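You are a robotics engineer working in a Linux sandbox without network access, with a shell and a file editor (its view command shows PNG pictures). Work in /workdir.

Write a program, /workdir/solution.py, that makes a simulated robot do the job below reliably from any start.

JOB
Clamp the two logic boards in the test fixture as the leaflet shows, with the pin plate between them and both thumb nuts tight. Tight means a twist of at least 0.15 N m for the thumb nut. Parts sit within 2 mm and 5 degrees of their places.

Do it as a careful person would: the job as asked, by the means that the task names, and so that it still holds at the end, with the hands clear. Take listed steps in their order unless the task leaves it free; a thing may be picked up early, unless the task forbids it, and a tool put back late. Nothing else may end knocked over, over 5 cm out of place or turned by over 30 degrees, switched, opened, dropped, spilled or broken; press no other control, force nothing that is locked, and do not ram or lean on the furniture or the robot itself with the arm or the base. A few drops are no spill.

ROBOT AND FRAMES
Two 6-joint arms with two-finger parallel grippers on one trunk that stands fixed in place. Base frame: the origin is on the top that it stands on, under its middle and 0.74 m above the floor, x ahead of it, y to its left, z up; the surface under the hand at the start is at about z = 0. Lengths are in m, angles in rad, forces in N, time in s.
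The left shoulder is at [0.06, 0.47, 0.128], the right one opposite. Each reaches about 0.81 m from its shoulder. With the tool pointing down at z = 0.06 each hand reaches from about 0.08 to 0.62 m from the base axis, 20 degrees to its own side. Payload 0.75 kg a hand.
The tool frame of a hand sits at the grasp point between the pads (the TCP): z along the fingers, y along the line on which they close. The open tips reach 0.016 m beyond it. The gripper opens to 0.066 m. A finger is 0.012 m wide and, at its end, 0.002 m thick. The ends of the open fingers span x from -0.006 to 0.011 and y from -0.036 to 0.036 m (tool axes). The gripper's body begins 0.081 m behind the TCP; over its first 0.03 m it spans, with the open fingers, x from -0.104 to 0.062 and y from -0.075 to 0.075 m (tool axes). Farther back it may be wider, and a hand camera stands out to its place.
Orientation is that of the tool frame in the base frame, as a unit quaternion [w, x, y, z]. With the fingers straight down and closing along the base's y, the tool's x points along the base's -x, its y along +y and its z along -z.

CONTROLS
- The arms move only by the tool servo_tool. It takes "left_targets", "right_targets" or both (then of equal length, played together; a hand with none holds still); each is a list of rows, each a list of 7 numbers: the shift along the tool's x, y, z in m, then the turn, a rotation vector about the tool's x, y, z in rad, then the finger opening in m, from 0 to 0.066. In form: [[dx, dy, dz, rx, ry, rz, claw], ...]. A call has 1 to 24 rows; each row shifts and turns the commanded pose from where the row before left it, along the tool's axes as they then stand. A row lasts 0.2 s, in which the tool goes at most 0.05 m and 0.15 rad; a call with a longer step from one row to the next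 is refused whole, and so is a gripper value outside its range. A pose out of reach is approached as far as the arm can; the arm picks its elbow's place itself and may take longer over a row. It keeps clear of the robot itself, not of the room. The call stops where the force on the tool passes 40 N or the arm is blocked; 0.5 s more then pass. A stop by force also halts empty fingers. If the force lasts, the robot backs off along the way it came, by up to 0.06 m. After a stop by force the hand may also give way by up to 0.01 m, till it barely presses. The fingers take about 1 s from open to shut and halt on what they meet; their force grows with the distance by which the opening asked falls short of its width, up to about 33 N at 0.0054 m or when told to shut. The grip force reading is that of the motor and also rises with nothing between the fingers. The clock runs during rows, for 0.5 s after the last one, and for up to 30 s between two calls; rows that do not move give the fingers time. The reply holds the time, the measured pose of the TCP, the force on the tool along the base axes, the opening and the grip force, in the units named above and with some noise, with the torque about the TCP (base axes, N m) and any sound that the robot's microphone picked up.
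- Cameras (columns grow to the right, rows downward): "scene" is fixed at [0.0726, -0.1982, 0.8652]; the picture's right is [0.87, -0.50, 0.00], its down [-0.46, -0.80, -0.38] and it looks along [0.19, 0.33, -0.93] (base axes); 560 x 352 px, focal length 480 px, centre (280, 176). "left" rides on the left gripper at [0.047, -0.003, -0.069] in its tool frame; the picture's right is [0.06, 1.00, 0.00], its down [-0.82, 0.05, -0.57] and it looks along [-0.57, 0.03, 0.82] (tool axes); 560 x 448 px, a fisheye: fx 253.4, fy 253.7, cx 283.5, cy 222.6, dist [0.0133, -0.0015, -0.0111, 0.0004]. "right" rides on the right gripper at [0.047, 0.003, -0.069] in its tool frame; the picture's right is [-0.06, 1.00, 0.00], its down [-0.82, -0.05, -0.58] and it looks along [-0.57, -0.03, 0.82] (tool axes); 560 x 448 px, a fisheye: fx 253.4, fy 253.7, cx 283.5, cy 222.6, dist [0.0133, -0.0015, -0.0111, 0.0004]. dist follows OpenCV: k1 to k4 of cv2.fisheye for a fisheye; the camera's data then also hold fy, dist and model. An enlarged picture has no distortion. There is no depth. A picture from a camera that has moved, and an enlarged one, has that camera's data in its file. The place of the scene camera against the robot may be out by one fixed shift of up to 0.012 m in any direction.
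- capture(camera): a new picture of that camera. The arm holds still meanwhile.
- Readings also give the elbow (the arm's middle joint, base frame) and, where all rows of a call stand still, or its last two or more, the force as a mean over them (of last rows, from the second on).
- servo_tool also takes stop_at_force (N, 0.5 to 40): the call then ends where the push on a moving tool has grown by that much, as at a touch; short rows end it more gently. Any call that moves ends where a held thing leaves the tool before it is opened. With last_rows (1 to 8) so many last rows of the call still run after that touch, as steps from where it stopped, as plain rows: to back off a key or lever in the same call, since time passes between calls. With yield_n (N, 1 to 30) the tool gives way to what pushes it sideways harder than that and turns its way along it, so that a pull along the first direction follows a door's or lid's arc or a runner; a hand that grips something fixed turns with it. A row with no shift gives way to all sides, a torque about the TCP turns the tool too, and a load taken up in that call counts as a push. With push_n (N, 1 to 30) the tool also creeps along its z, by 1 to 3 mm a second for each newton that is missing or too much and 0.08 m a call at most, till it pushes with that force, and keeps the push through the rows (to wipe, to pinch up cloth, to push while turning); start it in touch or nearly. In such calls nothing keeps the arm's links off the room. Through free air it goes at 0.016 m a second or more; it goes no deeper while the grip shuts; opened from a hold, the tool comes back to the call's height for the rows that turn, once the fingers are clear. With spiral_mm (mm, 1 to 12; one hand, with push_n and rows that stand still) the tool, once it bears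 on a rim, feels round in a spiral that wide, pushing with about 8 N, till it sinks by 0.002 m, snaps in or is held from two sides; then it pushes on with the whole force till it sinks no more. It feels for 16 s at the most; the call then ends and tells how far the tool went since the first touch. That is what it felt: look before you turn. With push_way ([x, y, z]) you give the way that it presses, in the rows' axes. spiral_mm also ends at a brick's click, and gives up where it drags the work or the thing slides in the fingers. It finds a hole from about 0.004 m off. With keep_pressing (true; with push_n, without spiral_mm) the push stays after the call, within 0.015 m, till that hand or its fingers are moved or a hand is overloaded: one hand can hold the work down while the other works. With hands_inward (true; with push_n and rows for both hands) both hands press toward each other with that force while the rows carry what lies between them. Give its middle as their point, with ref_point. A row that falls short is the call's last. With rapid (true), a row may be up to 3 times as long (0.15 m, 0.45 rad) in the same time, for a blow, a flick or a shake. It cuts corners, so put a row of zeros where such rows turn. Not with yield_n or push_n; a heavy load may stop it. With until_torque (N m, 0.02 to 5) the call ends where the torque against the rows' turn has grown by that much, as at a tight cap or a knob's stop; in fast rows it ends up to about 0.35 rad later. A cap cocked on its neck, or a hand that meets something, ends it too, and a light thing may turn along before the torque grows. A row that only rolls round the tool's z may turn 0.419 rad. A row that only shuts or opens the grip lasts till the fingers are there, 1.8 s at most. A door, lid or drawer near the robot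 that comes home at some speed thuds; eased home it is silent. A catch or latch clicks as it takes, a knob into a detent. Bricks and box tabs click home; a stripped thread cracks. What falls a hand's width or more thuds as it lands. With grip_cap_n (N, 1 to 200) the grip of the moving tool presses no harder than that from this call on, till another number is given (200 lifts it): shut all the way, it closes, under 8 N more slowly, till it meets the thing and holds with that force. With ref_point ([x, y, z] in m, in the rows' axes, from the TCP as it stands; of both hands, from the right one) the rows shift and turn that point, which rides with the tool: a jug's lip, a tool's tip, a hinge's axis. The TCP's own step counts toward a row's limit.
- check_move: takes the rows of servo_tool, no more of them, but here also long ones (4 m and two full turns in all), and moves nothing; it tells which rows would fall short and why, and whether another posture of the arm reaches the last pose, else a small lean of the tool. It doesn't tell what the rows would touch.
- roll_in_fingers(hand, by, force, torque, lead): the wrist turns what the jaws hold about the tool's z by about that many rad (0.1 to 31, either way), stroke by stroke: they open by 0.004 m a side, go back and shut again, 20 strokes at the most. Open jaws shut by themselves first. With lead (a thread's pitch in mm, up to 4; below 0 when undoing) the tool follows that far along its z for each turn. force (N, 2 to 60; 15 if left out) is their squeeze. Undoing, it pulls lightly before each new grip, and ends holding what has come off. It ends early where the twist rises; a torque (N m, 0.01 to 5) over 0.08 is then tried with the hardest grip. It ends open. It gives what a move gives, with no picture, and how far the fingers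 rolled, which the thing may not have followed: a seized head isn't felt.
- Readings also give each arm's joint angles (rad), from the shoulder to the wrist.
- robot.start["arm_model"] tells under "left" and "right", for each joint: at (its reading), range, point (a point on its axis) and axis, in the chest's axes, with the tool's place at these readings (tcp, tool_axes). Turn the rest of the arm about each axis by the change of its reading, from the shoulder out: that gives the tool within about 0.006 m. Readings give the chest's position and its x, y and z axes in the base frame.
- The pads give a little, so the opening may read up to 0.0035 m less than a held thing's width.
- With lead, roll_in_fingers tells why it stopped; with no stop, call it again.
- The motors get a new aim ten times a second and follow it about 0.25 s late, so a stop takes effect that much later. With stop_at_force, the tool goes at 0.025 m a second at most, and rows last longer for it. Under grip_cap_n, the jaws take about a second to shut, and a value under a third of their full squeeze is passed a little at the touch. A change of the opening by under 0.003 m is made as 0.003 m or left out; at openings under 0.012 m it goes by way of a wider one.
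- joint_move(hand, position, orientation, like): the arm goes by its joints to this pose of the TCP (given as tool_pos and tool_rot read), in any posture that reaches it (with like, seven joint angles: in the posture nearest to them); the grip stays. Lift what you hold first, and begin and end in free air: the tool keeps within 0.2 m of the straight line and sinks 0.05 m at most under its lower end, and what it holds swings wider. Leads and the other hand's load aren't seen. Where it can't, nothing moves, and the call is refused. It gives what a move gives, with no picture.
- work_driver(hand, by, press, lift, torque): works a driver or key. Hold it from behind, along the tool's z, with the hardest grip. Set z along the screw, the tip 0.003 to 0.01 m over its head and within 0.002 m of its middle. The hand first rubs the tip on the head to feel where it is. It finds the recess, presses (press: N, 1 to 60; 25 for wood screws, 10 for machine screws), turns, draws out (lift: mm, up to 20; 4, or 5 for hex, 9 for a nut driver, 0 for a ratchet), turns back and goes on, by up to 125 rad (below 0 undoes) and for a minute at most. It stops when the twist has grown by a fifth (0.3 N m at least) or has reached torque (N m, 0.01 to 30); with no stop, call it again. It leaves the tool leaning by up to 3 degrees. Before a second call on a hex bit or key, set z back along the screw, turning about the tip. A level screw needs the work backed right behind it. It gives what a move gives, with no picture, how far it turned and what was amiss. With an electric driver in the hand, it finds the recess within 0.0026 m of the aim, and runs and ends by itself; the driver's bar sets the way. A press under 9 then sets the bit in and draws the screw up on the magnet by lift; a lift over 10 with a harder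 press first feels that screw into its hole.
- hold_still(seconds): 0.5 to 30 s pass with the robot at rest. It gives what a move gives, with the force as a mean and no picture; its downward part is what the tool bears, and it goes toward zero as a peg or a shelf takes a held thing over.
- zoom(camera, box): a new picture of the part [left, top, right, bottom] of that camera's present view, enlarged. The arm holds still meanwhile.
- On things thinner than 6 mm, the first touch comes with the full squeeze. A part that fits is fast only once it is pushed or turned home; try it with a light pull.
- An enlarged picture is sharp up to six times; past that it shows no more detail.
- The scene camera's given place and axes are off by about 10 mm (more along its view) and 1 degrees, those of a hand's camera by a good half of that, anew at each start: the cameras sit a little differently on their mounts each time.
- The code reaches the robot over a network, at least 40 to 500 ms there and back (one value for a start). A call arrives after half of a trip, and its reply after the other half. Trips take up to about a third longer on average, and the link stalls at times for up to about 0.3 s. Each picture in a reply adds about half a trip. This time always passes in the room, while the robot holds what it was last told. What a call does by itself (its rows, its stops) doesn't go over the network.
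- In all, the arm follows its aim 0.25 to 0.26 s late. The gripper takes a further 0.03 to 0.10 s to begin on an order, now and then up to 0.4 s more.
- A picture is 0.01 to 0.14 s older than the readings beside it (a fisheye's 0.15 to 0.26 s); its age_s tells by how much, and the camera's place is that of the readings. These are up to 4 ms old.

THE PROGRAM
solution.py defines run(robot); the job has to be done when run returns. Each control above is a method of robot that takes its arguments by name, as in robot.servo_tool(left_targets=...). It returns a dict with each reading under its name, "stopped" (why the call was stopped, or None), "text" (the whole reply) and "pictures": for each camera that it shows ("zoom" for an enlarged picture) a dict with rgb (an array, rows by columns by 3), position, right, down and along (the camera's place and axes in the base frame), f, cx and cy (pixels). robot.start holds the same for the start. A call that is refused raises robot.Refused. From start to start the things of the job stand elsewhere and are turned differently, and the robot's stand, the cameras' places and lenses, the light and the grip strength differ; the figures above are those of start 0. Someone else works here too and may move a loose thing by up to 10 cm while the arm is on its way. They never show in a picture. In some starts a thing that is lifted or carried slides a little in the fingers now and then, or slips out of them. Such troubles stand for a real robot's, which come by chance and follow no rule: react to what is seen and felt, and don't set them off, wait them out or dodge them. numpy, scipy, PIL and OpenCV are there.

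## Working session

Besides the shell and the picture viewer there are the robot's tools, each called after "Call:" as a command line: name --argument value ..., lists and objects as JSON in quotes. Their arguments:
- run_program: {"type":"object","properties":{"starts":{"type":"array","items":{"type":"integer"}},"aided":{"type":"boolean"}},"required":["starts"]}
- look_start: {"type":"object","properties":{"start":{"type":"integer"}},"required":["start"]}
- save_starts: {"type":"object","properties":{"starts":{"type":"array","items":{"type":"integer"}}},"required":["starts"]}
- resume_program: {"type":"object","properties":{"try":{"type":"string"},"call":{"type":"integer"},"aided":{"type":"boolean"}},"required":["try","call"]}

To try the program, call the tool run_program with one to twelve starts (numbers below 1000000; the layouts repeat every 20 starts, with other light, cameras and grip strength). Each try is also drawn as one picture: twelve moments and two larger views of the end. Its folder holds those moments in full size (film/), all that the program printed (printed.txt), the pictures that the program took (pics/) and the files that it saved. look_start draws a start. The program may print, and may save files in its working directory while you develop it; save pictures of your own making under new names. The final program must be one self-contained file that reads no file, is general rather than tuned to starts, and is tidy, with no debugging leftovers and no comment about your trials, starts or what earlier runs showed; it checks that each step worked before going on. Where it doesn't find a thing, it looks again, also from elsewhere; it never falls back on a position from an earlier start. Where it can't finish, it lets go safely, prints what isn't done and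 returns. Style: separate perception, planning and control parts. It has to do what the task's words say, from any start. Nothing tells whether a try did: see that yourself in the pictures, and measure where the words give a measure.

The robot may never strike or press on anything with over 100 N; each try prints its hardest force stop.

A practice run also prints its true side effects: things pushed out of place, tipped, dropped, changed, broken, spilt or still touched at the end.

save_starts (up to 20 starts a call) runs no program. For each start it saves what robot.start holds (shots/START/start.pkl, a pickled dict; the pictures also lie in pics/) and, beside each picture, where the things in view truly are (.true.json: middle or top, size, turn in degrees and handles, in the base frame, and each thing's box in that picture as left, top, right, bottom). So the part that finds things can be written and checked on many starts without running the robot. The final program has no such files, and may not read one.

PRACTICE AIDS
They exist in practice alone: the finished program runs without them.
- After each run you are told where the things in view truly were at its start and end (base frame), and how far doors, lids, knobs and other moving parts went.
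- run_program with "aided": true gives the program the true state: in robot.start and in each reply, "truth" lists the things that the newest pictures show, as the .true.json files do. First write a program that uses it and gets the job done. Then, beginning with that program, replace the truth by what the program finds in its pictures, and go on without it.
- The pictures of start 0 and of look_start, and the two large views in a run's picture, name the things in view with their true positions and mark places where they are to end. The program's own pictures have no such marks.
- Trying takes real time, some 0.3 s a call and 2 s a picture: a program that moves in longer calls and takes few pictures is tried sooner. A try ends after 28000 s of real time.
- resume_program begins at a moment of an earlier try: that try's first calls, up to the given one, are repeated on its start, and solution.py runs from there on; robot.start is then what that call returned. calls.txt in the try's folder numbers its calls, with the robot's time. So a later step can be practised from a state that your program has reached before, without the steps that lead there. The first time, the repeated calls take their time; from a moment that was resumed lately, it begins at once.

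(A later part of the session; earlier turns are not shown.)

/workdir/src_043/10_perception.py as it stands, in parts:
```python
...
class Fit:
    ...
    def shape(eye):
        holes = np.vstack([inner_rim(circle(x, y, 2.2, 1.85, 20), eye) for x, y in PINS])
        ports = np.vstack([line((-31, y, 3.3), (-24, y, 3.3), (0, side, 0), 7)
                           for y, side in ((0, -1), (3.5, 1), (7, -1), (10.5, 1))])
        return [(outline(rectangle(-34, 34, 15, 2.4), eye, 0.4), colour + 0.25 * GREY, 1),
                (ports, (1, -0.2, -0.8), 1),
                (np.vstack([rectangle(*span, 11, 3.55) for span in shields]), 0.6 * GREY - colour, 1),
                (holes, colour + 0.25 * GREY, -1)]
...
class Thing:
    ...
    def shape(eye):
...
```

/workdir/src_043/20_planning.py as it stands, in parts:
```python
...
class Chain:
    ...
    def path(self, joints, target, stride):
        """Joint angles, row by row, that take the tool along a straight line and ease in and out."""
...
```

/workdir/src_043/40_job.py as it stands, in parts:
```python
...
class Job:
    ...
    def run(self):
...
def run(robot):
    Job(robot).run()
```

View /workdir/pics/leaf0.png

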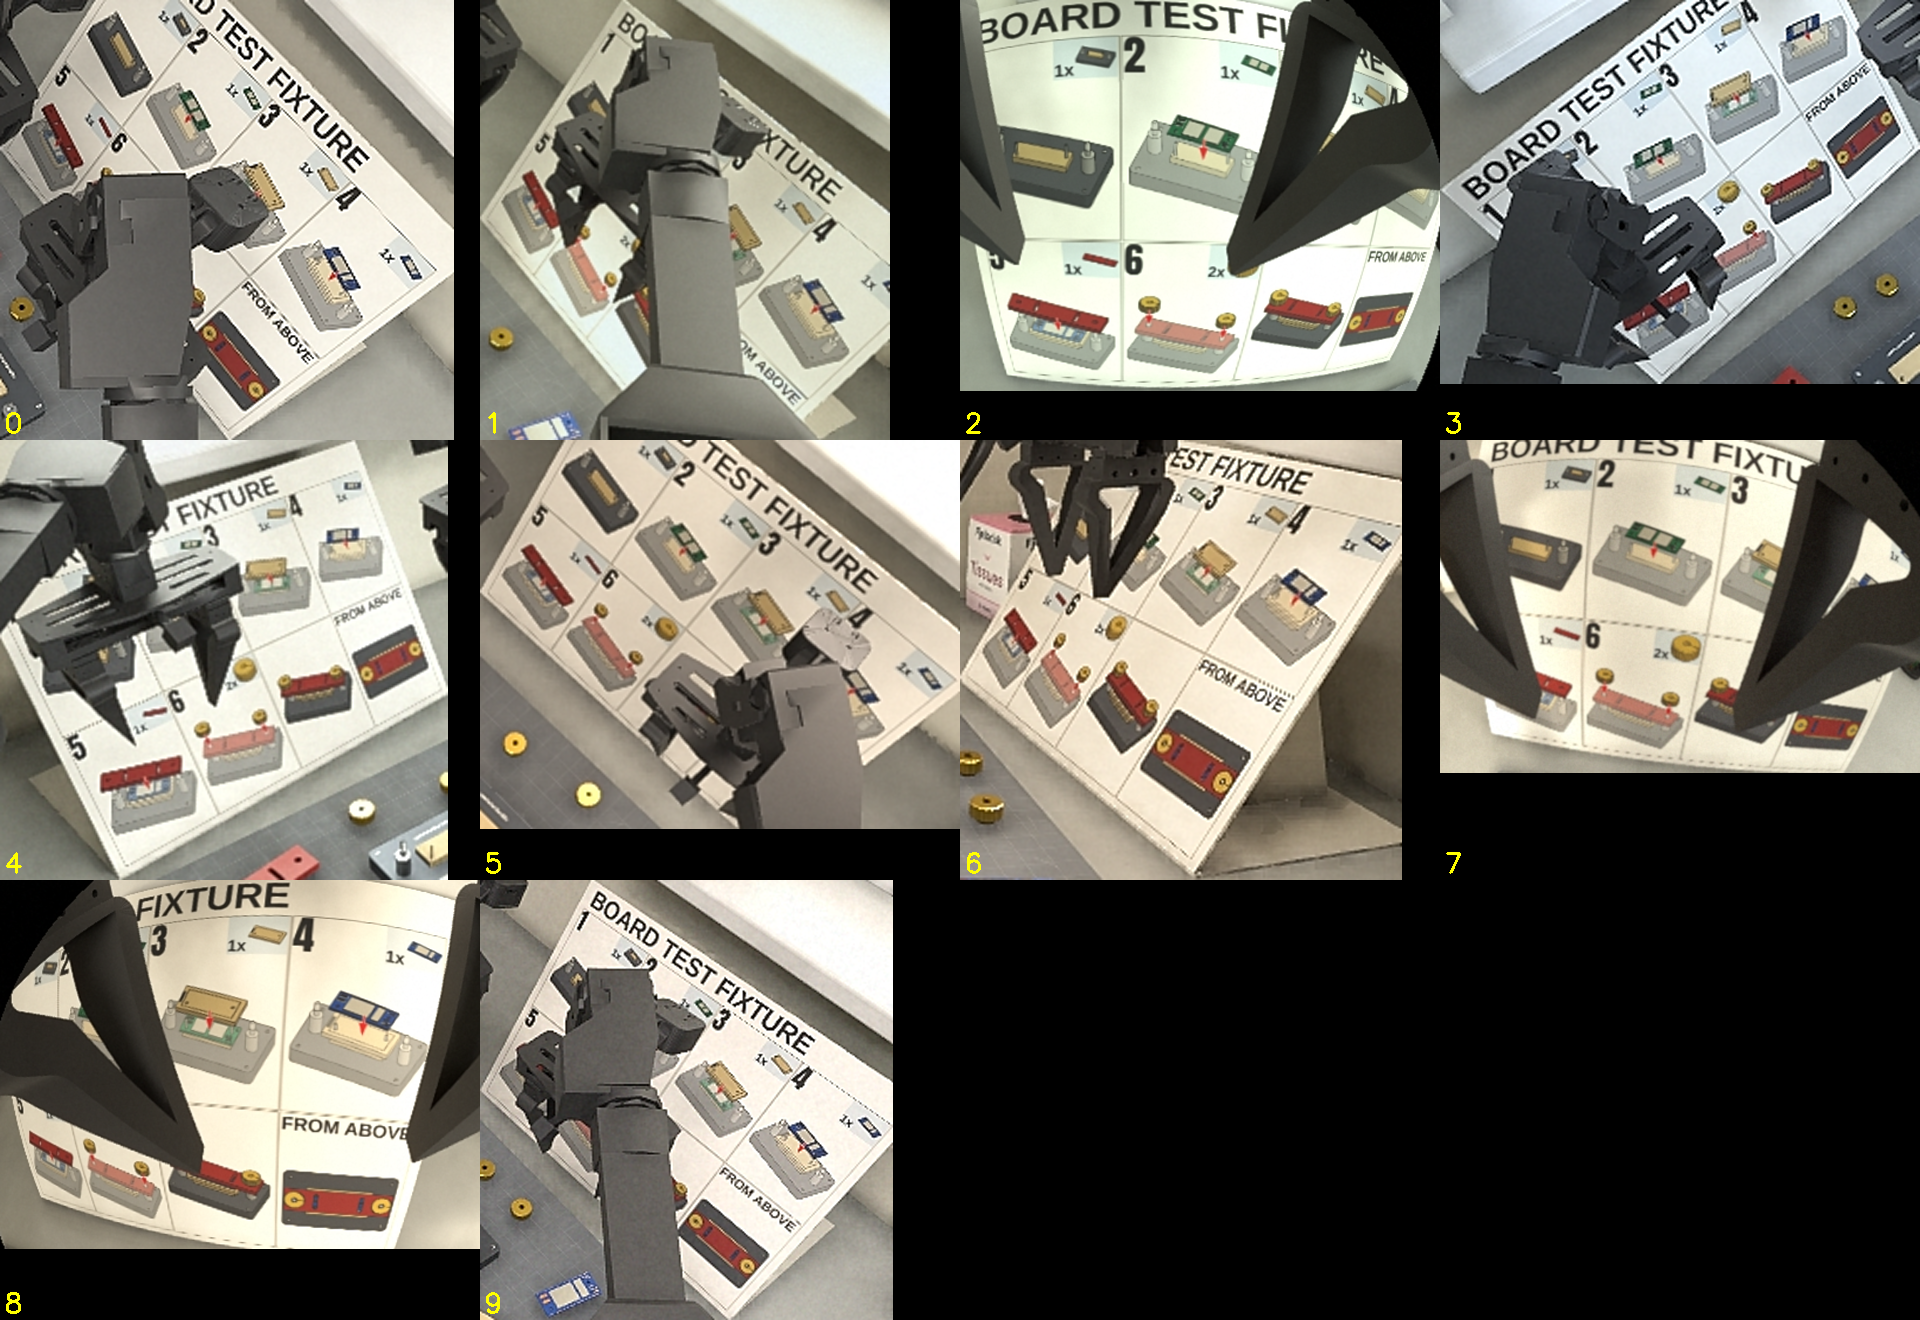

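View /workdir/pics/leaf1.png

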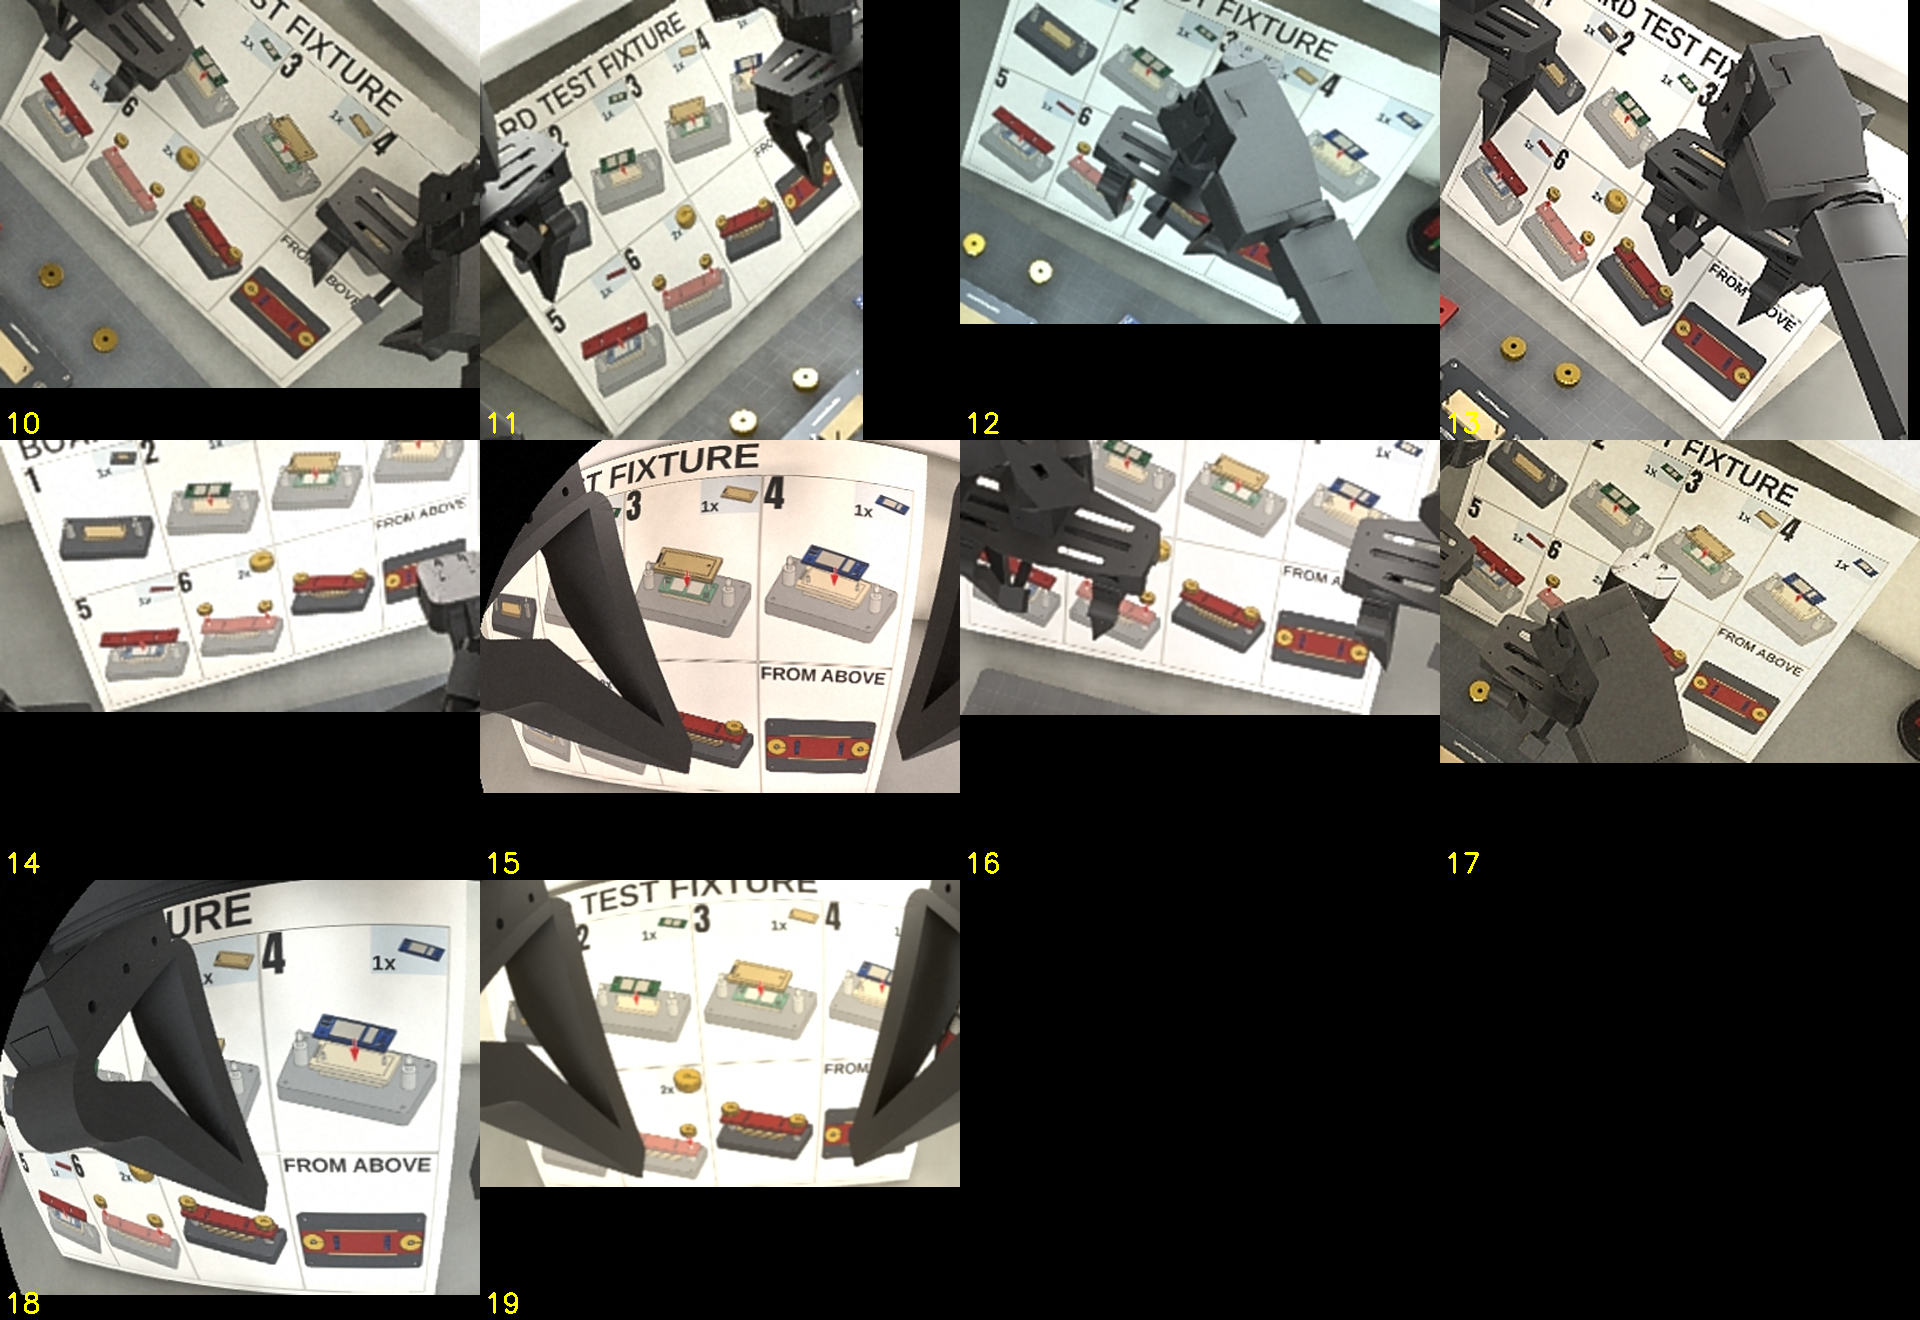

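Call:
run_program --starts '[25000,26005,27007,28008,29010,30012,31014,32017,33003,34019,35006,36013]' --aided false

```text
start 25000: the program ran to its end; ended at 693 s after 596 calls; force stops 0; side effects: none; picture: runs/044_start25000/film.png
truly, at the start (base frame, m): green logic board middle [0.235, 0.175, 0.016], turned -104.0 degrees; pin plate middle [0.222, -0.12, 0.017], turned -69.0 degrees; blue logic board middle [0.322, -0.125, 0.016], turned -12.0 degrees; pressure bar middle [0.32, 0.195, 0.018], turned -81.0 degrees; thumb nut middle [0.332, 0.069, 0.014], turned 100.0 degrees; thumb nut middle [0.35, -0.01, 0.014], turned 90.0 degrees; test fixture middle [0.255, 0.025, 0.035], turned -90.0 degrees; grey job board middle [0.28, 0.025, 0.007], turned -90.0 degrees; test fixture leaflet middle [0.529, 0.055, 0.133], turned -88.0 degrees; pen middle [0.606, -0.4, 0.075], turned 29.0 degrees; pen pot middle [0.631, -0.385, 0.049], turned -90.0 degrees; pen middle [0.629, -0.413, 0.075], turned 91.0 degrees; tissue box middle [0.6, 0.555, 0.085], turned -82.0 degrees
truly, at the end (base frame, m): green logic board middle [0.254, 0.025, 0.036], turned -90.0 degrees; pin plate middle [0.254, 0.025, 0.041], turned -91.0 degrees; blue logic board middle [0.254, 0.025, 0.045], turned -91.0 degrees; pressure bar middle [0.255, 0.025, 0.051], turned -90.0 degrees; thumb nut middle [0.254, 0.077, 0.063], turned -38.0 degrees; thumb nut middle [0.254, -0.027, 0.063], turned 127.0 degrees; pencil middle [0.603, -0.369, 0.089], turned -29.0 degrees; pen middle [0.606, -0.4, 0.075], turned 29.0 degrees; marker pen middle [0.633, -0.368, 0.072], turned 17.0 degrees; pen middle [0.629, -0.413, 0.075], turned 91.0 degrees; pen middle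 [0.655, -0.371, 0.075], turned -152.0 degrees; pencil middle [0.658, -0.4, 0.089], turned 150.0 degrees; pen pot middle [0.631, -0.385, 0.049], turned -90.0 degrees; test fixture leaflet middle [0.529, 0.055, 0.133], turned -88.0 degrees; duct tape middle [0.6, -0.51, 0.024], turned -90.0 degrees; test fixture middle [0.254, 0.025, 0.035], turned -90.0 degrees
Done: the boards are clamped and both thumb nuts are tight.

start 26005: the program ran to its end; ended at 699 s after 538 calls; force stops 0; side effects: none; picture: runs/044_start26005/film.png
truly, at the start (base frame, m): green logic board middle [0.185, 0.175, 0.016], turned -104.0 degrees; pin plate middle [0.172, -0.12, 0.017], turned -69.0 degrees; blue logic board middle [0.272, -0.125, 0.016], turned -12.0 degrees; pressure bar middle [0.27, 0.195, 0.018], turned -81.0 degrees; thumb nut middle [0.3, 0.06, 0.014], turned 90.0 degrees; thumb nut middle [0.316, -0.035, 0.014], turned 50.0 degrees; test fixture leaflet middle [0.504, 0.011, 0.133], turned -89.0 degrees; test fixture middle [0.205, 0.025, 0.035], turned -90.0 degrees; grey job board middle [0.23, 0.025, 0.007], turned -90.0 degrees; pencil middle [0.553, -0.369, 0.089], turned -29.0 degrees; marker pen middle [0.583, -0.368, 0.072], turned 17.0 degrees; tissue box middle [0.55, 0.555, 0.085], turned -82.0 degrees; pen middle [0.605, -0.371, 0.075], turned -152.0 degrees; pen pot middle [0.581, -0.384, 0.049], turned -90.0 degrees; pencil middle [0.608, -0.4, 0.089], turned 150.0 degrees
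truly, at the end (base frame, m): green logic board middle [0.204, 0.026, 0.036], turned -90.0 degrees; pin plate middle [0.204, 0.026, 0.041], turned -90.0 degrees; blue logic board middle [0.205, 0.026, 0.045], turned -89.0 degrees; pressure bar middle [0.204, 0.026, 0.051], turned -90.0 degrees; thumb nut middle [0.204, 0.078, 0.063], turned -53.0 degrees; thumb nut middle [0.205, -0.026, 0.063], turned 101.0 degrees; pencil middle [0.553, -0.369, 0.089], turned -29.0 degrees; pen middle [0.556, -0.4, 0.075], turned 29.0 degrees; marker pen middle [0.583, -0.368, 0.072], turned 17.0 degrees; pen middle [0.58, -0.412, 0.075], turned 91.0 degrees; pen middle [0.605, -0.371, 0.075], turned -152.0 degrees; pencil middle [0.608, -0.4, 0.089], turned 150.0 degrees; pen pot middle [0.581, -0.384, 0.049], turned -90.0 degrees; tissue box middle [0.55, 0.555, 0.085], turned -82.0 degrees; duct tape middle [0.55, -0.51, 0.024], turned -90.0 degrees; test fixture leaflet middle [0.504, 0.011, 0.133], turned -89.0 degrees
Done: the boards are clamped and both thumb nuts are tight.

start 27007: the program ran to its end; ended at 740 s after 550 calls; force stops 0; side effects: none; picture: runs/044_start27007/film.png
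truly, at the start (base frame, m): green logic board middle [0.185, 0.125, 0.016], turned -104.0 degrees; pin plate middle [0.172, -0.17, 0.017], turned -69.0 degrees; blue logic board middle [0.272, -0.175, 0.016], turned -12.0 degrees; pressure bar middle [0.27, 0.145, 0.018], turned -81.0 degrees; thumb nut middle [0.302, -0.009, 0.014], turned -120.0 degrees; thumb nut middle [0.315, -0.07, 0.014], turned 28.0 degrees; test fixture leaflet middle [0.476, 0.039, 0.133], turned -93.0 degrees; test fixture middle [0.205, -0.025, 0.035], turned -90.0 degrees; grey job board middle [0.23, -0.025, 0.007], turned -90.0 degrees; pencil middle [0.553, -0.419, 0.089], turned -29.0 degrees; pen middle [0.556, -0.45, 0.075], turned 29.0 degrees; marker pen middle [0.583, -0.418, 0.072], turned 17.0 degrees; pen middle [0.605, -0.421, 0.075], turned -152.0 degrees; pen pot middle [0.581, -0.434, 0.049], turned -90.0 degrees; pen middle [0.58, -0.462, 0.075], turned 91.0 degrees; pencil middle [0.608, -0.45, 0.089], turned 150.0 degrees
truly, at the end (base frame, m): green logic board middle [0.205, -0.026, 0.036], turned -90.0 degrees; pin plate middle [0.205, -0.026, 0.041], turned -91.0 degrees; blue logic board middle [0.204, -0.026, 0.045], turned -91.0 degrees; pressure bar middle [0.205, -0.025, 0.051], turned -90.0 degrees; thumb nut middle [0.204, -0.077, 0.063], turned -48.0 degrees; thumb nut middle [0.205, 0.027, 0.063], turned 75.0 degrees; pencil middle [0.553, -0.419, 0.089], turned -29.0 degrees; pen middle [0.556, -0.45, 0.075], turned 29.0 degrees; marker pen middle [0.583, -0.418, 0.072], turned 17.0 degrees; pen middle [0.58, -0.462, 0.075], turned 91.0 degrees; pen middle [0.605, -0.421, 0.075], turned -152.0 degrees; pencil middle [0.608, -0.45, 0.089],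 turned 150.0 degrees; tissue box middle [0.55, 0.505, 0.085], turned -82.0 degrees; pen pot middle [0.581, -0.434, 0.049], turned -90.0 degrees; test fixture leaflet middle [0.476, 0.039, 0.133], turned -93.0 degrees; duct tape middle [0.55, -0.56, 0.024], turned -90.0 degrees
Done: the boards are clamped and both thumb nuts are tight.

start 28008: the program ran to its end; ended at 656 s after 570 calls; force stops 0; side effects: none; picture: runs/044_start28008/film.png
truly, at the start (base frame, m): green logic board middle [0.135, 0.175, 0.016], turned -104.0 degrees; pin plate middle [0.122, -0.12, 0.017], turned -69.0 degrees; blue logic board middle [0.222, -0.125, 0.016], turned -12.0 degrees; pressure bar middle [0.22, 0.195, 0.018], turned -81.0 degrees; thumb nut middle [0.243, 0.035, 0.014], turned 22.0 degrees; thumb nut middle [0.25, -0.01, 0.014], turned 90.0 degrees; test fixture leaflet middle [0.457, 0.004, 0.133], turned -96.0 degrees; grey job board middle [0.18, 0.025, 0.007], turned -90.0 degrees; test fixture middle [0.155, 0.025, 0.035], turned -90.0 degrees; tissue box middle [0.5, 0.555, 0.085], turned -82.0 degrees; pen middle [0.555, -0.371, 0.075], turned -152.0 degrees; pen pot middle [0.531, -0.385, 0.049], turned -90.0 degrees; pencil middle [0.558, -0.4, 0.089], turned 150.0 degrees
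truly, at the end (base frame, m): green logic board middle [0.155, 0.026, 0.036], turned -90.0 degrees; pin plate middle [0.155, 0.026, 0.041], turned -90.0 degrees; blue logic board middle [0.155, 0.026, 0.045], turned -91.0 degrees; pressure bar middle [0.155, 0.026, 0.051], turned -90.0 degrees; thumb nut middle [0.155, 0.078, 0.063], turned 160.0 degrees; thumb nut middle [0.154, -0.026, 0.063], turned 131.0 degrees; pencil middle [0.503, -0.369, 0.089], turned -29.0 degrees; pen middle [0.506, -0.4, 0.075], turned 29.0 degrees; marker pen middle [0.533, -0.368, 0.072], turned 17.0 degrees; pen middle [0.529, -0.413, 0.075], turned 91.0 degrees; pen middle [0.555, -0.371, 0.075], turned -152.0 degrees; pencil middle [0.558, -0.4, 0.089], turned 150.0 degrees; pen pot middle [0.531, -0.385, 0.049], turned -90.0 degrees; duct tape middle [0.5, -0.51, 0.024], turned -90.0 degrees; tissue box middle [0.5, 0.555, 0.085], turned -82.0 degrees; test fixture leaflet middle [0.457, 0.004, 0.133], turned -96.0 degrees
Done: the boards are clamped and both thumb nuts are tight.

start 29010: the program ran to its end; ended at 783 s after 599 calls; force stops 0; side effects: none; picture: runs/044_start29010/film.png
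truly, at the start (base frame, m): green logic board middle [0.135, 0.125, 0.016], turned -104.0 degrees; pin plate middle [0.122, -0.17, 0.017], turned -69.0 degrees; blue logic board middle [0.222, -0.175, 0.016], turned -12.0 degrees; pressure bar middle [0.22, 0.145, 0.018], turned -81.0 degrees; thumb nut middle [0.25, 0.01, 0.014], turned 90.0 degrees; thumb nut middle [0.246, -0.078, 0.014], turned -125.0 degrees; test fixture leaflet middle [0.438, -0.018, 0.133], turned -86.0 degrees; pencil middle [0.503, -0.419, 0.089], turned -29.0 degrees; grey job board middle [0.18, -0.025, 0.007], turned -90.0 degrees; marker pen middle [0.533, -0.418, 0.072], turned 17.0 degrees; test fixture middle [0.155, -0.025, 0.035], turned -90.0 degrees; pen middle [0.506, -0.45, 0.075], turned 29.0 degrees; pen pot middle [0.531, -0.434, 0.049], turned -90.0 degrees; pencil middle [0.558, -0.45, 0.089], turned 150.0 degrees; duct tape middle [0.5, -0.56, 0.024], turned -90.0 degrees; tissue box middle [0.5, 0.505, 0.085], turned -82.0 degrees
truly, at the end (base frame, m): pin plate middle [0.154, -0.025, 0.041], turned -91.0 degrees; blue logic board middle [0.154, -0.025, 0.045], turned -91.0 degrees; pressure bar middle [0.154, -0.025, 0.051], turned -91.0 degrees; thumb nut middle [0.155, 0.027, 0.063], turned 148.0 degrees; thumb nut middle [0.154, -0.077, 0.063], turned -73.0 degrees; pencil middle [0.503, -0.419, 0.089], turned -29.0 degrees; pen middle [0.506, -0.45, 0.075], turned 29.0 degrees; marker pen middle [0.533, -0.418, 0.072], turned 17.0 degrees; pen middle [0.555, -0.421, 0.075], turned -152.0 degrees; tissue box middle [0.5, 0.505, 0.085], turned -82.0 degrees; pen pot middle [0.531, -0.434, 0.049], turned -90.0 degrees; duct tape middle [0.5, -0.56, 0.024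], turned -90.0 degrees; test fixture leaflet middle [0.438, -0.018, 0.133], turned -86.0 degrees; grey job board middle [0.18, -0.025, 0.007], turned -90.0 degrees; test fixture middle [0.154, -0.025, 0.035], turned -91.0 degrees
thumb nut: lost sight of the thumb nut
Done: the boards are clamped and both thumb nuts are tight.

start 30012: the program ran to its end; ended at 648 s after 565 calls; force stops 0; side effects: none; picture: runs/044_start30012/film.png
truly, at the start (base frame, m): green logic board middle [0.185, 0.125, 0.016], turned -104.0 degrees; pin plate middle [0.172, -0.17, 0.017], turned -69.0 degrees; blue logic board middle [0.272, -0.175, 0.016], turned -12.0 degrees; pressure bar middle [0.27, 0.145, 0.018], turned -81.0 degrees; thumb nut middle [0.29, 0.021, 0.014], turned -92.0 degrees; thumb nut middle [0.3, -0.06, 0.014], turned 90.0 degrees; test fixture leaflet middle [0.483, -0.113, 0.133], turned -87.0 degrees; grey job board middle [0.23, -0.025, 0.007], turned -90.0 degrees; test fixture middle [0.205, -0.025, 0.035], turned -90.0 degrees; pencil middle [0.553, -0.419, 0.089], turned -29.0 degrees; pen middle [0.556, -0.45, 0.075], turned 29.0 degrees; marker pen middle [0.583, -0.418, 0.072], turned 17.0 degrees; pen pot middle [0.581, -0.434, 0.049], turned -90.0 degrees; pen middle [0.58, -0.462, 0.075], turned 91.0 degrees
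truly, at the end (base frame, m): green logic board middle [0.205, -0.025, 0.036], turned -90.0 degrees; pin plate middle [0.205, -0.025, 0.041], turned -90.0 degrees; blue logic board middle [0.205, -0.025, 0.045], turned -90.0 degrees; pressure bar middle [0.205, -0.025, 0.051], turned -90.0 degrees; thumb nut middle [0.205, 0.027, 0.063], turned 37.0 degrees; thumb nut middle [0.205, -0.077, 0.063], turned -153.0 degrees; pencil middle [0.553, -0.419, 0.089], turned -29.0 degrees; test fixture leaflet middle [0.483, -0.113, 0.133], turned -87.0 degrees; marker pen middle [0.583, -0.418, 0.072], turned 17.0 degrees; tissue box middle [0.55, 0.505, 0.085], turned -82.0 degrees; pen middle [0.605, -0.421, 0.075], turned -152.0 degrees; pencil middle [0.608, -0.45, 0.089], turned 150.0 degrees; pen pot middle [0.581, -0.434, 0.049], turned -90.0 degrees; duct tape middle [0.55, -0.56, 0.024], turned -90.0 degrees; test fixture middle [0.205, -0.025, 0.035], turned -90.0 degrees; grey job board middle [0.23, -0.025, 0.007], turned -90.0 degrees
green logic board: the left arm stopped in row 6 (left hand): the held thing left the tool; the commanded pose is now the measured one
Done: the boards are clamped and both thumb nuts are tight.

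start 31014: the program ran to its end; ended at 852 s after 610 calls; force stops 0; side effects: none; picture: runs/044_start31014/film.png
truly, at the start (base frame, m): green logic board middle [0.285, 0.175, 0.016], turned -104.0 degrees; pin plate middle [0.272, -0.12, 0.017], turned -69.0 degrees; blue logic board middle [0.372, -0.125, 0.016], turned -12.0 degrees; pressure bar middle [0.37, 0.195, 0.018], turned -81.0 degrees; thumb nut middle [0.388, 0.051, 0.014], turned 22.0 degrees; thumb nut middle [0.4, -0.01, 0.014], turned 90.0 degrees; test fixture middle [0.305, 0.025, 0.035], turned -90.0 degrees; grey job board middle [0.33, 0.025, 0.007], turned -90.0 degrees; test fixture leaflet middle [0.6, -0.025, 0.133], turned -87.0 degrees; pencil middle [0.653, -0.369, 0.089], turned -29.0 degrees
truly, at the end (base frame, m): green logic board middle [0.305, 0.025, 0.036], turned -90.0 degrees; pin plate middle [0.304, 0.025, 0.041], turned -90.0 degrees; blue logic board middle [0.305, 0.025, 0.045], turned -91.0 degrees; pressure bar middle [0.304, 0.025, 0.051], turned -90.0 degrees; thumb nut middle [0.305, 0.077, 0.063], turned 180.0 degrees; thumb nut middle [0.304, -0.027, 0.063], turned 118.0 degrees; pencil middle [0.653, -0.369, 0.089], turned -29.0 degrees; pen middle [0.656, -0.4, 0.075], turned 29.0 degrees; test fixture middle [0.305, 0.025, 0.035], turned -90.0 degrees; pen middle [0.679, -0.413, 0.075], turned 91.0 degrees; marker pen middle [0.683, -0.368, 0.072], turned 17.0 degrees; grey job board middle [0.33, 0.025, 0.007], turned -90.0 degrees; pen pot middle [0.681, -0.385, 0.049], turned -90.0 degrees; pen middle [0.705, -0.371, 0.075], turned -152.0 degrees; pencil middle [0.708, -0.4, 0.089], turned 150.0 degrees; duct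 tape middle [0.65, -0.51, 0.024], turned -90.0 degrees
green logic board: the left arm stopped in row 3 (left hand): the held thing left the tool; the commanded pose is now the measured one
Done: the boards are clamped and both thumb nuts are tight.

start 32017: the program ran to its end; ended at 852 s after 564 calls; force stops 0; side effects: none; picture: runs/044_start32017/film.png
truly, at the start (base frame, m): green logic board middle [0.235, 0.175, 0.016], turned -104.0 degrees; pin plate middle [0.222, -0.12, 0.017], turned -69.0 degrees; blue logic board middle [0.322, -0.125, 0.016], turned -12.0 degrees; pressure bar middle [0.32, 0.195, 0.018], turned -81.0 degrees; thumb nut middle [0.35, 0.06, 0.014], turned 90.0 degrees; thumb nut middle [0.337, -0.025, 0.014], turned 129.0 degrees; test fixture middle [0.255, 0.025, 0.035], turned -90.0 degrees; grey job board middle [0.28, 0.025, 0.007], turned -90.0 degrees; test fixture leaflet middle [0.543, -0.014, 0.133], turned -84.0 degrees; tissue box middle [0.6, 0.555, 0.085], turned -82.0 degrees
truly, at the end (base frame, m): green logic board middle [0.255, 0.024, 0.036], turned -90.0 degrees; pin plate middle [0.255, 0.024, 0.041], turned -90.0 degrees; blue logic board middle [0.255, 0.024, 0.045], turned -90.0 degrees; pressure bar middle [0.255, 0.024, 0.051], turned -91.0 degrees; thumb nut middle [0.255, 0.076, 0.063], turned -41.0 degrees; thumb nut middle [0.254, -0.028, 0.063], turned 173.0 degrees; pencil middle [0.603, -0.369, 0.089], turned -29.0 degrees; pen middle [0.606, -0.4, 0.075], turned 29.0 degrees; marker pen middle [0.633, -0.368, 0.072], turned 17.0 degrees; pen middle [0.63, -0.412, 0.075], turned 91.0 degrees; pen middle [0.655, -0.371, 0.075], turned -152.0 degrees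; pencil middle [0.658, -0.4, 0.089], turned 150.0 degrees; pen pot middle [0.631, -0.384, 0.049], turned -90.0 degrees; duct tape middle [0.6, -0.51, 0.024], turned -90.0 degrees; test fixture middle [0.255, 0.024, 0.035], turned -90.0 degrees; tissue box middle [0.6, 0.555, 0.085], turned -82.0 degrees
Done: the boards are clamped and both thumb nuts are tight.

start 33003: the program ran to its end; ended at 848 s after 557 calls; force stops 0; side effects: none; picture: runs/044_start33003/film.png
truly, at the start (base frame, m): green logic board middle [0.185, 0.125, 0.016], turned -104.0 degrees; pin plate middle [0.172, -0.17, 0.017], turned -69.0 degrees; blue logic board middle [0.272, -0.175, 0.016], turned -12.0 degrees; pressure bar middle [0.27, 0.145, 0.018], turned -81.0 degrees; thumb nut middle [0.31, -0.006, 0.014], turned 53.0 degrees; thumb nut middle [0.3, -0.06, 0.014], turned 90.0 degrees; test fixture leaflet middle [0.494, 0.008, 0.133], turned -84.0 degrees; test fixture middle [0.205, -0.025, 0.035], turned -90.0 degrees; grey job board middle [0.23, -0.025, 0.007], turned -90.0 degrees; pen middle [0.556, -0.45, 0.075], turned 29.0 degrees; pen pot middle [0.581, -0.434, 0.049], turned -90.0 degrees; pen middle [0.58, -0.462, 0.075], turned 91.0 degrees
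truly, at the end (base frame, m): pin plate middle [0.204, -0.026, 0.041], turned -91.0 degrees; blue logic board middle [0.205, -0.026, 0.045], turned -91.0 degrees; pressure bar middle [0.205, -0.025, 0.051], turned -90.0 degrees; thumb nut middle [0.205, 0.026, 0.063], turned -166.0 degrees; thumb nut middle [0.204, -0.078, 0.063], turned 124.0 degrees; pencil middle [0.553, -0.419, 0.089], turned -29.0 degrees; pen middle [0.556, -0.45, 0.075], turned 29.0 degrees; marker pen middle [0.583, -0.418, 0.072], turned 17.0 degrees; pen middle [0.605, -0.421, 0.075], turned -152.0 degrees; tissue box middle [0.55, 0.505, 0.085], turned -82.0 degrees; pencil middle [0.608, -0.45, 0.089], turned 150.0 degrees; pen pot middle [0.581, -0.434, 0.049], turned -90.0 degrees; duct tape middle [0.55, -0.56, 0.024], turned -90.0 degrees; test fixture leaflet middle [0.494, 0.008, 0.133], turned -84.0 degrees; test fixture middle [0.204, -0.026, 0.035], turned -90.0 degrees; grey job board middle [0.23, -0.025, 0.007], turned -90.0 degrees
thumb nut: lost sight of the thumb nut
Done: the boards are clamped and both thumb nuts are tight.

start 34019: the program ran to its end; ended at 738 s after 542 calls; force stops 0; side effects: none; picture: runs/044_start34019/film.png
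truly, at the start (base frame, m): green logic board middle [0.185, 0.125, 0.016], turned -104.0 degrees; pin plate middle [0.172, -0.17, 0.017], turned -69.0 degrees; blue logic board middle [0.272, -0.175, 0.016], turned -12.0 degrees; pressure bar middle [0.27, 0.145, 0.018], turned -81.0 degrees; thumb nut middle [0.292, 0.036, 0.014], turned -130.0 degrees; thumb nut middle [0.286, -0.088, 0.014], turned -161.0 degrees; test fixture leaflet middle [0.488, -0.088, 0.133], turned -89.0 degrees; test fixture middle [0.205, -0.025, 0.035], turned -90.0 degrees; grey job board middle [0.23, -0.025, 0.007], turned -90.0 degrees; pen middle [0.556, -0.45, 0.075], turned 29.0 degrees; marker pen middle [0.583, -0.418, 0.072], turned 17.0 degrees; pen pot middle [0.581, -0.434, 0.049], turned -90.0 degrees; pen middle [0.58, -0.462, 0.075], turned 91.0 degrees; duct tape middle [0.55, -0.56, 0.024], turned -90.0 degrees
truly, at the end (base frame, m): green logic board middle [0.205, -0.025, 0.036], turned -90.0 degrees; pin plate middle [0.205, -0.025, 0.041], turned -91.0 degrees; blue logic board middle [0.205, -0.025, 0.045], turned -91.0 degrees; pressure bar middle [0.204, -0.024, 0.051], turned -90.0 degrees; thumb nut middle [0.205, 0.027, 0.063], turned -11.0 degrees; thumb nut middle [0.204, -0.077, 0.063], turned -112.0 degrees; pencil middle [0.553, -0.419, 0.089], turned -29.0 degrees; marker pen middle [0.583, -0.418, 0.072], turned 17.0 degrees; test fixture leaflet middle [0.488, -0.088, 0.133], turned -89.0 degrees; tissue box middle [0.55, 0.505, 0.085], turned -82.0 degrees; pen middle [0.605, -0.421, 0.075], turned -152.0 degrees; pencil middle [0.608, -0.45, 0.089], turned 150.0 degrees; pen pot middle [0.581, -0.434, 0.049], turned -90.0 degrees; duct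 tape middle [0.55, -0.56, 0.024], turned -90.0 degrees; test fixture middle [0.204, -0.025, 0.035], turned -90.0 degrees; grey job board middle [0.23, -0.025, 0.007], turned -90.0 degrees
Done: the boards are clamped and both thumb nuts are tight.

start 35006: the program ran to its end; ended at 779 s after 548 calls; force stops 0; side effects: none; picture: runs/044_start35006/film.png
truly, at the start (base frame, m): green logic board middle [0.185, 0.125, 0.016], turned -104.0 degrees; pin plate middle [0.172, -0.17, 0.017], turned -69.0 degrees; blue logic board middle [0.272, -0.175, 0.016], turned -12.0 degrees; pressure bar middle [0.27, 0.145, 0.018], turned -81.0 degrees; thumb nut middle [0.313, 0.024, 0.014], turned -45.0 degrees; thumb nut middle [0.3, -0.06, 0.014], turned 90.0 degrees; test fixture leaflet middle [0.495, 0.056, 0.133], turned -85.0 degrees; test fixture middle [0.205, -0.025, 0.035], turned -90.0 degrees; grey job board middle [0.23, -0.025, 0.007], turned -90.0 degrees; pencil middle [0.553, -0.419, 0.089], turned -29.0 degrees; marker pen middle [0.583, -0.418, 0.072], turned 17.0 degrees; pen middle [0.556, -0.45, 0.075], turned 29.0 degrees; pen middle [0.605, -0.421, 0.075], turned -152.0 degrees; pen pot middle [0.581, -0.435, 0.049], turned -90.0 degrees
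truly, at the end (base frame, m): green logic board middle [0.205, -0.026, 0.036], turned -90.0 degrees; pin plate middle [0.205, -0.026, 0.041], turned -90.0 degrees; blue logic board middle [0.205, -0.026, 0.045], turned -90.0 degrees; pressure bar middle [0.204, -0.025, 0.051], turned -91.0 degrees; thumb nut middle [0.205, 0.026, 0.063], turned 85.0 degrees; thumb nut middle [0.204, -0.078, 0.063], turned 137.0 degrees; pencil middle [0.553, -0.419, 0.089], turned -29.0 degrees; pen middle [0.556, -0.45, 0.075], turned 29.0 degrees; marker pen middle [0.583, -0.418, 0.072], turned 17.0 degrees; pen middle [0.579, -0.463, 0.075], turned 91.0 degrees; pen middle [0.605, -0.421, 0.075], turned -152.0 degrees; pencil middle [0.608, -0.45, 0.089], turned 150.0 degrees; pen pot middle [0.581, -0.435, 0.049], turned -90.0 degrees; tissue box middle [0.55, 0.505, 0.085], turned -82.0 degrees; test fixture leaflet middle [0.495, 0.056, 0.133], turned -85.0 degrees; duct tape middle [0.55, -0.56, 0.024], turned -90.0 degrees
Done: the boards are clamped and both thumb nuts are tight.

start 36013: the program ran to its end; ended at 818 s after 586 calls; force stops 0; side effects: none; picture: runs/044_start36013/film.png
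truly, at the start (base frame, m): green logic board middle [0.185, 0.175, 0.016], turned -104.0 degrees; pin plate middle [0.172, -0.12, 0.017], turned -69.0 degrees; blue logic board middle [0.272, -0.125, 0.016], turned -12.0 degrees; pressure bar middle [0.27, 0.195, 0.018], turned -81.0 degrees; thumb nut middle [0.3, 0.06, 0.014], turned 90.0 degrees; thumb nut middle [0.316, 0.001, 0.014], turned -115.0 degrees; test fixture middle [0.205, 0.025, 0.035], turned -90.0 degrees; grey job board middle [0.23, 0.025, 0.007], turned -90.0 degrees; test fixture leaflet middle [0.486, 0.057, 0.133], turned -94.0 degrees
truly, at the end (base frame, m): pin plate middle [0.204, 0.025, 0.041], turned -90.0 degrees; blue logic board middle [0.204, 0.025, 0.045], turned -90.0 degrees; pressure bar middle [0.204, 0.026, 0.051], turned 90.0 degrees; thumb nut middle [0.205, 0.078, 0.063], turned -67.0 degrees; thumb nut middle [0.204, -0.026, 0.063], turned -3.0 degrees; pencil middle [0.553, -0.369, 0.089], turned -29.0 degrees; pen middle [0.556, -0.4, 0.075], turned 29.0 degrees; marker pen middle [0.583, -0.368, 0.072], turned 17.0 degrees; pen middle [0.579, -0.413, 0.075], turned 91.0 degrees; pen middle [0.605, -0.371, 0.075], turned -152.0 degrees; pencil middle [0.608, -0.4, 0.089], turned 150.0 degrees; pen pot middle [0.581, -0.385, 0.049], turned -90.0 degrees; test fixture leaflet middle [0.486, 0.057, 0.133], turned -94.0 degrees; duct tape middle [0.55, -0.51, 0.024], turned -90.0 degrees; tissue box middle [0.55, 0.555, 0.085], turned -82.0 degrees; test fixture middle [0.205, 0.026, 0.035], turned -90.0 degrees
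pressure bar: the left arm stopped in row 7 (left hand): the held thing left the tool; the commanded pose is now the measured one
pressure bar: the left arm stopped in row 7 (left hand): the held thing left the tool; the commanded pose is now the measured one
Done: the boards are clamped and both thumb nuts are tight.
```

```bash
cd /workdir && for r in 044_start29010 044_start33003 043_start24019; do echo == $r; cat runs/$r/printed.txt; grep -n capture runs/$r/calls.txt | tr '\n' ';'; echo; ls runs/$r/pics | wc -l; ls runs/$r/pics | head -8 | tr '\n' ' '; echo; done; cat dev/show.py
```

```text
== 044_start29010
thumb nut: lost sight of the thumb nut
Done: the boards are clamped and both thumb nuts are tight.
4:4 6.7 s capture;17:17 25.1 s capture;395:395 512.9 s capture;
234
000_left.json 000_left.png 000_right.json 000_right.png 000_scene.json 000_scene.png 005_right.json 005_right.png 
== 044_start33003
thumb nut: lost sight of the thumb nut
Done: the boards are clamped and both thumb nuts are tight.
4:4 7.5 s capture;17:17 29.3 s capture;375:375 569.3 s capture;
248
000_left.json 000_left.png 000_right.json 000_right.png 000_scene.json 000_scene.png 005_right.json 005_right.png 
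== 043_start24019
thumb nut: something is in the way
Done: the boards are clamped and both thumb nuts are tight.
4:4 7.0 s capture;20:20 27.2 s capture;
270
000_left.json 000_left.png 000_right.json 000_right.png 000_scene.json 000_scene.png 005_right.json 005_right.png 
exec(open('/workdir/dev/lib.py').read())
r=Run(sys.argv[1]);cols=int(sys.argv[2]);scale=float(sys.argv[3])
def one(a):
    if a[0]=='p':
        im=cv2.resize(np.clip(r.pic(int(a[1:])).rgb,0,255).astype(np.uint8),None,fx=scale,fy=scale,interpolation=cv2.INTER_CUBIC);cv2.putText(im,a,(3,14),0,.5,(255,255,0));return im
    return r.img(int(a),scale)
mont([one(a) for a in sys.argv[4:]],'/workdir/pics/a.png',cols)
```

```bash
cd /workdir && cat > dev/around.py <<'EOF'
import sys,glob,cv2,numpy as np,os
def tiles(run,lo,hi,n=6):
    fs=sorted(f for f in glob.glob(f'runs/{run}/pics/*.png') if lo<=int(os.path.basename(f).split('_')[0])<=hi)[-n:]
    out=[]
    for f in fs:
        im=cv2.imread(f); k=310/max(im.shape[:2]); im=cv2.resize(im,None,fx=k,fy=k,interpolation=cv2.INTER_AREA)
        o=np.zeros((310,310,3),np.uint8); o[:im.shape[0],:im.shape[1]]=im
        cv2.putText(o,run[9:]+' '+os.path.basename(f)[:-4],(3,14),0,.5,(0,255,255)); out.append(o)
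    return np.hstack(out+[np.zeros((310,310,3),np.uint8)]*(n-len(out)))
a=sys.argv[1:]
cv2.imwrite('pics/a.png',np.vstack([tiles(a[i],int(a[i+1]),int(a[i+2])) for i in range(0,len(a),3)]))
EOF
ls runs/044_start29010/pics/*.png | xargs -n1 basename | tr '\n' ' '; echo; sed -n 378,402p runs/044_start29010/calls.txt | tr '\n' ';'; echo; sed -n 358,382p runs/044_start33003/calls.txt | tr '\n' ';'; echo;  ls runs/044_start33003/pics/*.png | xargs -n1 basename | tr '\n' ' '
```

```text
000_left.png 000_right.png 000_scene.png 005_right.png 006_zoom.png 007_zoom.png 008_zoom.png 009_zoom.png 010_zoom.png 011_zoom.png 012_zoom.png 013_zoom.png 016_zoom.png 020_left.png 021_zoom.png 022_zoom.png 025_zoom.png 027_zoom.png 030_zoom.png 032_zoom.png 044_zoom.png 049_zoom.png 050_zoom.png 062_zoom.png 063_zoom.png 066_zoom.png 067_zoom.png 069_zoom.png 070_zoom.png 073_zoom.png 074_zoom.png 076_zoom.png 077_zoom.png 082_zoom.png 083_zoom.png 089_zoom.png 091_zoom.png 103_zoom.png 108_zoom.png 109_zoom.png 113_zoom.png 114_zoom.png 117_zoom.png 118_zoom.png 120_zoom.png 121_zoom.png 123_zoom.png 124_zoom.png 129_zoom.png 130_zoom.png 134_zoom.png 136_zoom.png 146_zoom.png 152_zoom.png 153_zoom.png 156_zoom.png 157_zoom.png 159_zoom.png 160_zoom.png 165_zoom.png 166_zoom.png 171_zoom.png 173_zoom.png 175_zoom.png 185_zoom.png 190_zoom.png 191_zoom.png 193_zoom.png 194_zoom.png 196_zoom.png 197_zoom.png 199_zoom.png 200_zoom.png 202_zoom.png 203_zoom.png 208_zoom.png 209_zoom.png 215_zoom.png 217_zoom.png 228_zoom.png 231_zoom.png 232_zoom.png 238_zoom.png 239_zoom.png 241_zoom.png 242_zoom.png 250_zoom.png 260_zoom.png 287_zoom.png 312_zoom.png 338_zoom.png 364_zoom.png 391_zoom.png 403_zoom.png 416_zoom.png 433_zoom.png 435_zoom.png 439_left.png 440_zoom.png 445_zoom.png 447_zoom.png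 459_zoom.png 462_zoom.png 463_zoom.png 470_zoom.png 471_zoom.png 473_zoom.png 474_zoom.png 481_zoom.png 491_zoom.png 516_zoom.png 543_zoom.png 568_zoom.png 593_zoom.png 618_zoom.png 633_zoom.png 641_zoom.png 
378 474.2 s servo_tool;379 475.2 s servo_tool;380 476.1 s servo_tool;381 477.1 s servo_tool;382 478.0 s servo_tool;383 479.1 s servo_tool;384 480.9 s servo_tool;385 486.5 s servo_tool;386 491.2 s servo_tool;387 496.8 s servo_tool;388 499.3 s servo_tool;389 499.5 s zoom;390 502.1 s servo_tool;391 502.4 s zoom;392 504.6 s servo_tool;393 510.1 s servo_tool;394 512.7 s servo_tool;395 512.9 s capture;396 513.3 s zoom;397 517.5 s servo_tool;398 523.0 s servo_tool;399 525.3 s servo_tool;400 525.5 s zoom;401 528.2 s servo_tool;402 528.5 s zoom;
358 525.9 s servo_tool;359 527.0 s servo_tool;360 527.3 s zoom;361 529.3 s servo_tool;362 530.4 s servo_tool;363 531.8 s servo_tool;364 533.7 s servo_tool;365 539.5 s servo_tool;366 544.7 s servo_tool;367 550.5 s servo_tool;368 553.6 s servo_tool;369 554.1 s zoom;370 557.0 s servo_tool;371 557.4 s zoom;372 560.0 s servo_tool;373 565.6 s servo_tool;374 568.9 s servo_tool;375 569.3 s capture;376 569.9 s zoom;377 570.7 s zoom;378 575.3 s servo_tool;379 575.7 s zoom;380 578.9 s servo_tool;381 579.3 s zoom;382 580.9 s servo_tool;
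000_left.png 000_right.png 000_scene.png 005_right.png 006_zoom.png 007_zoom.png 008_zoom.png 009_zoom.png 010_zoom.png 011_zoom.png 013_zoom.png 014_zoom.png 017_zoom.png 021_left.png 022_zoom.png 024_zoom.png 027_zoom.png 029_zoom.png 032_zoom.png 043_zoom.png 048_zoom.png 049_zoom.png 053_zoom.png 054_zoom.png 057_zoom.png 058_zoom.png 061_zoom.png 062_zoom.png 064_zoom.png 065_zoom.png 068_zoom.png 069_zoom.png 071_zoom.png 072_zoom.png 077_zoom.png 078_zoom.png 085_zoom.png 087_zoom.png 098_zoom.png 103_zoom.png 104_zoom.png 111_zoom.png 112_zoom.png 114_zoom.png 115_zoom.png 118_zoom.png 119_zoom.png 121_zoom.png 122_zoom.png 124_zoom.png 125_zoom.png 130_zoom.png 131_zoom.png 136_zoom.png 138_zoom.png 148_zoom.png 154_zoom.png 155_zoom.png 158_zoom.png 159_zoom.png 161_zoom.png 162_zoom.png 164_zoom.png 165_zoom.png 170_zoom.png 171_zoom.png 176_zoom.png 178_zoom.png 187_zoom.png 191_zoom.png 192_zoom.png 197_zoom.png 198_zoom.png 202_zoom.png 203_zoom.png 205_zoom.png 206_zoom.png 209_zoom.png 210_zoom.png 212_zoom.png 213_zoom.png 217_zoom.png 218_zoom.png 224_zoom.png 226_zoom.png 237_zoom.png 241_zoom.png 242_zoom.png 244_zoom.png 245_zoom.png 247_zoom.png 248_zoom.png 256_zoom.png 266_zoom.png 275_zoom.png 301_zoom.png 327_zoom.png 355_zoom.png 381_zoom.png 391_zoom.png 404_zoom.png 414_zoom.png 416_zoom.png 420_left.png 421_zoom.png 422_zoom.png 424_zoom.png 426_zoom.png 437_zoom.png 441_zoom.png 442_zoom.png 444_zoom.png 445_zoom.png 447_zoom.png 448_zoom.png 456_zoom.png 464_zoom.png 476_zoom.png 502_zoom.png 528_zoom.png 554_zoom.png 579_zoom.png 590_zoom.png 596_zoom.png 
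```

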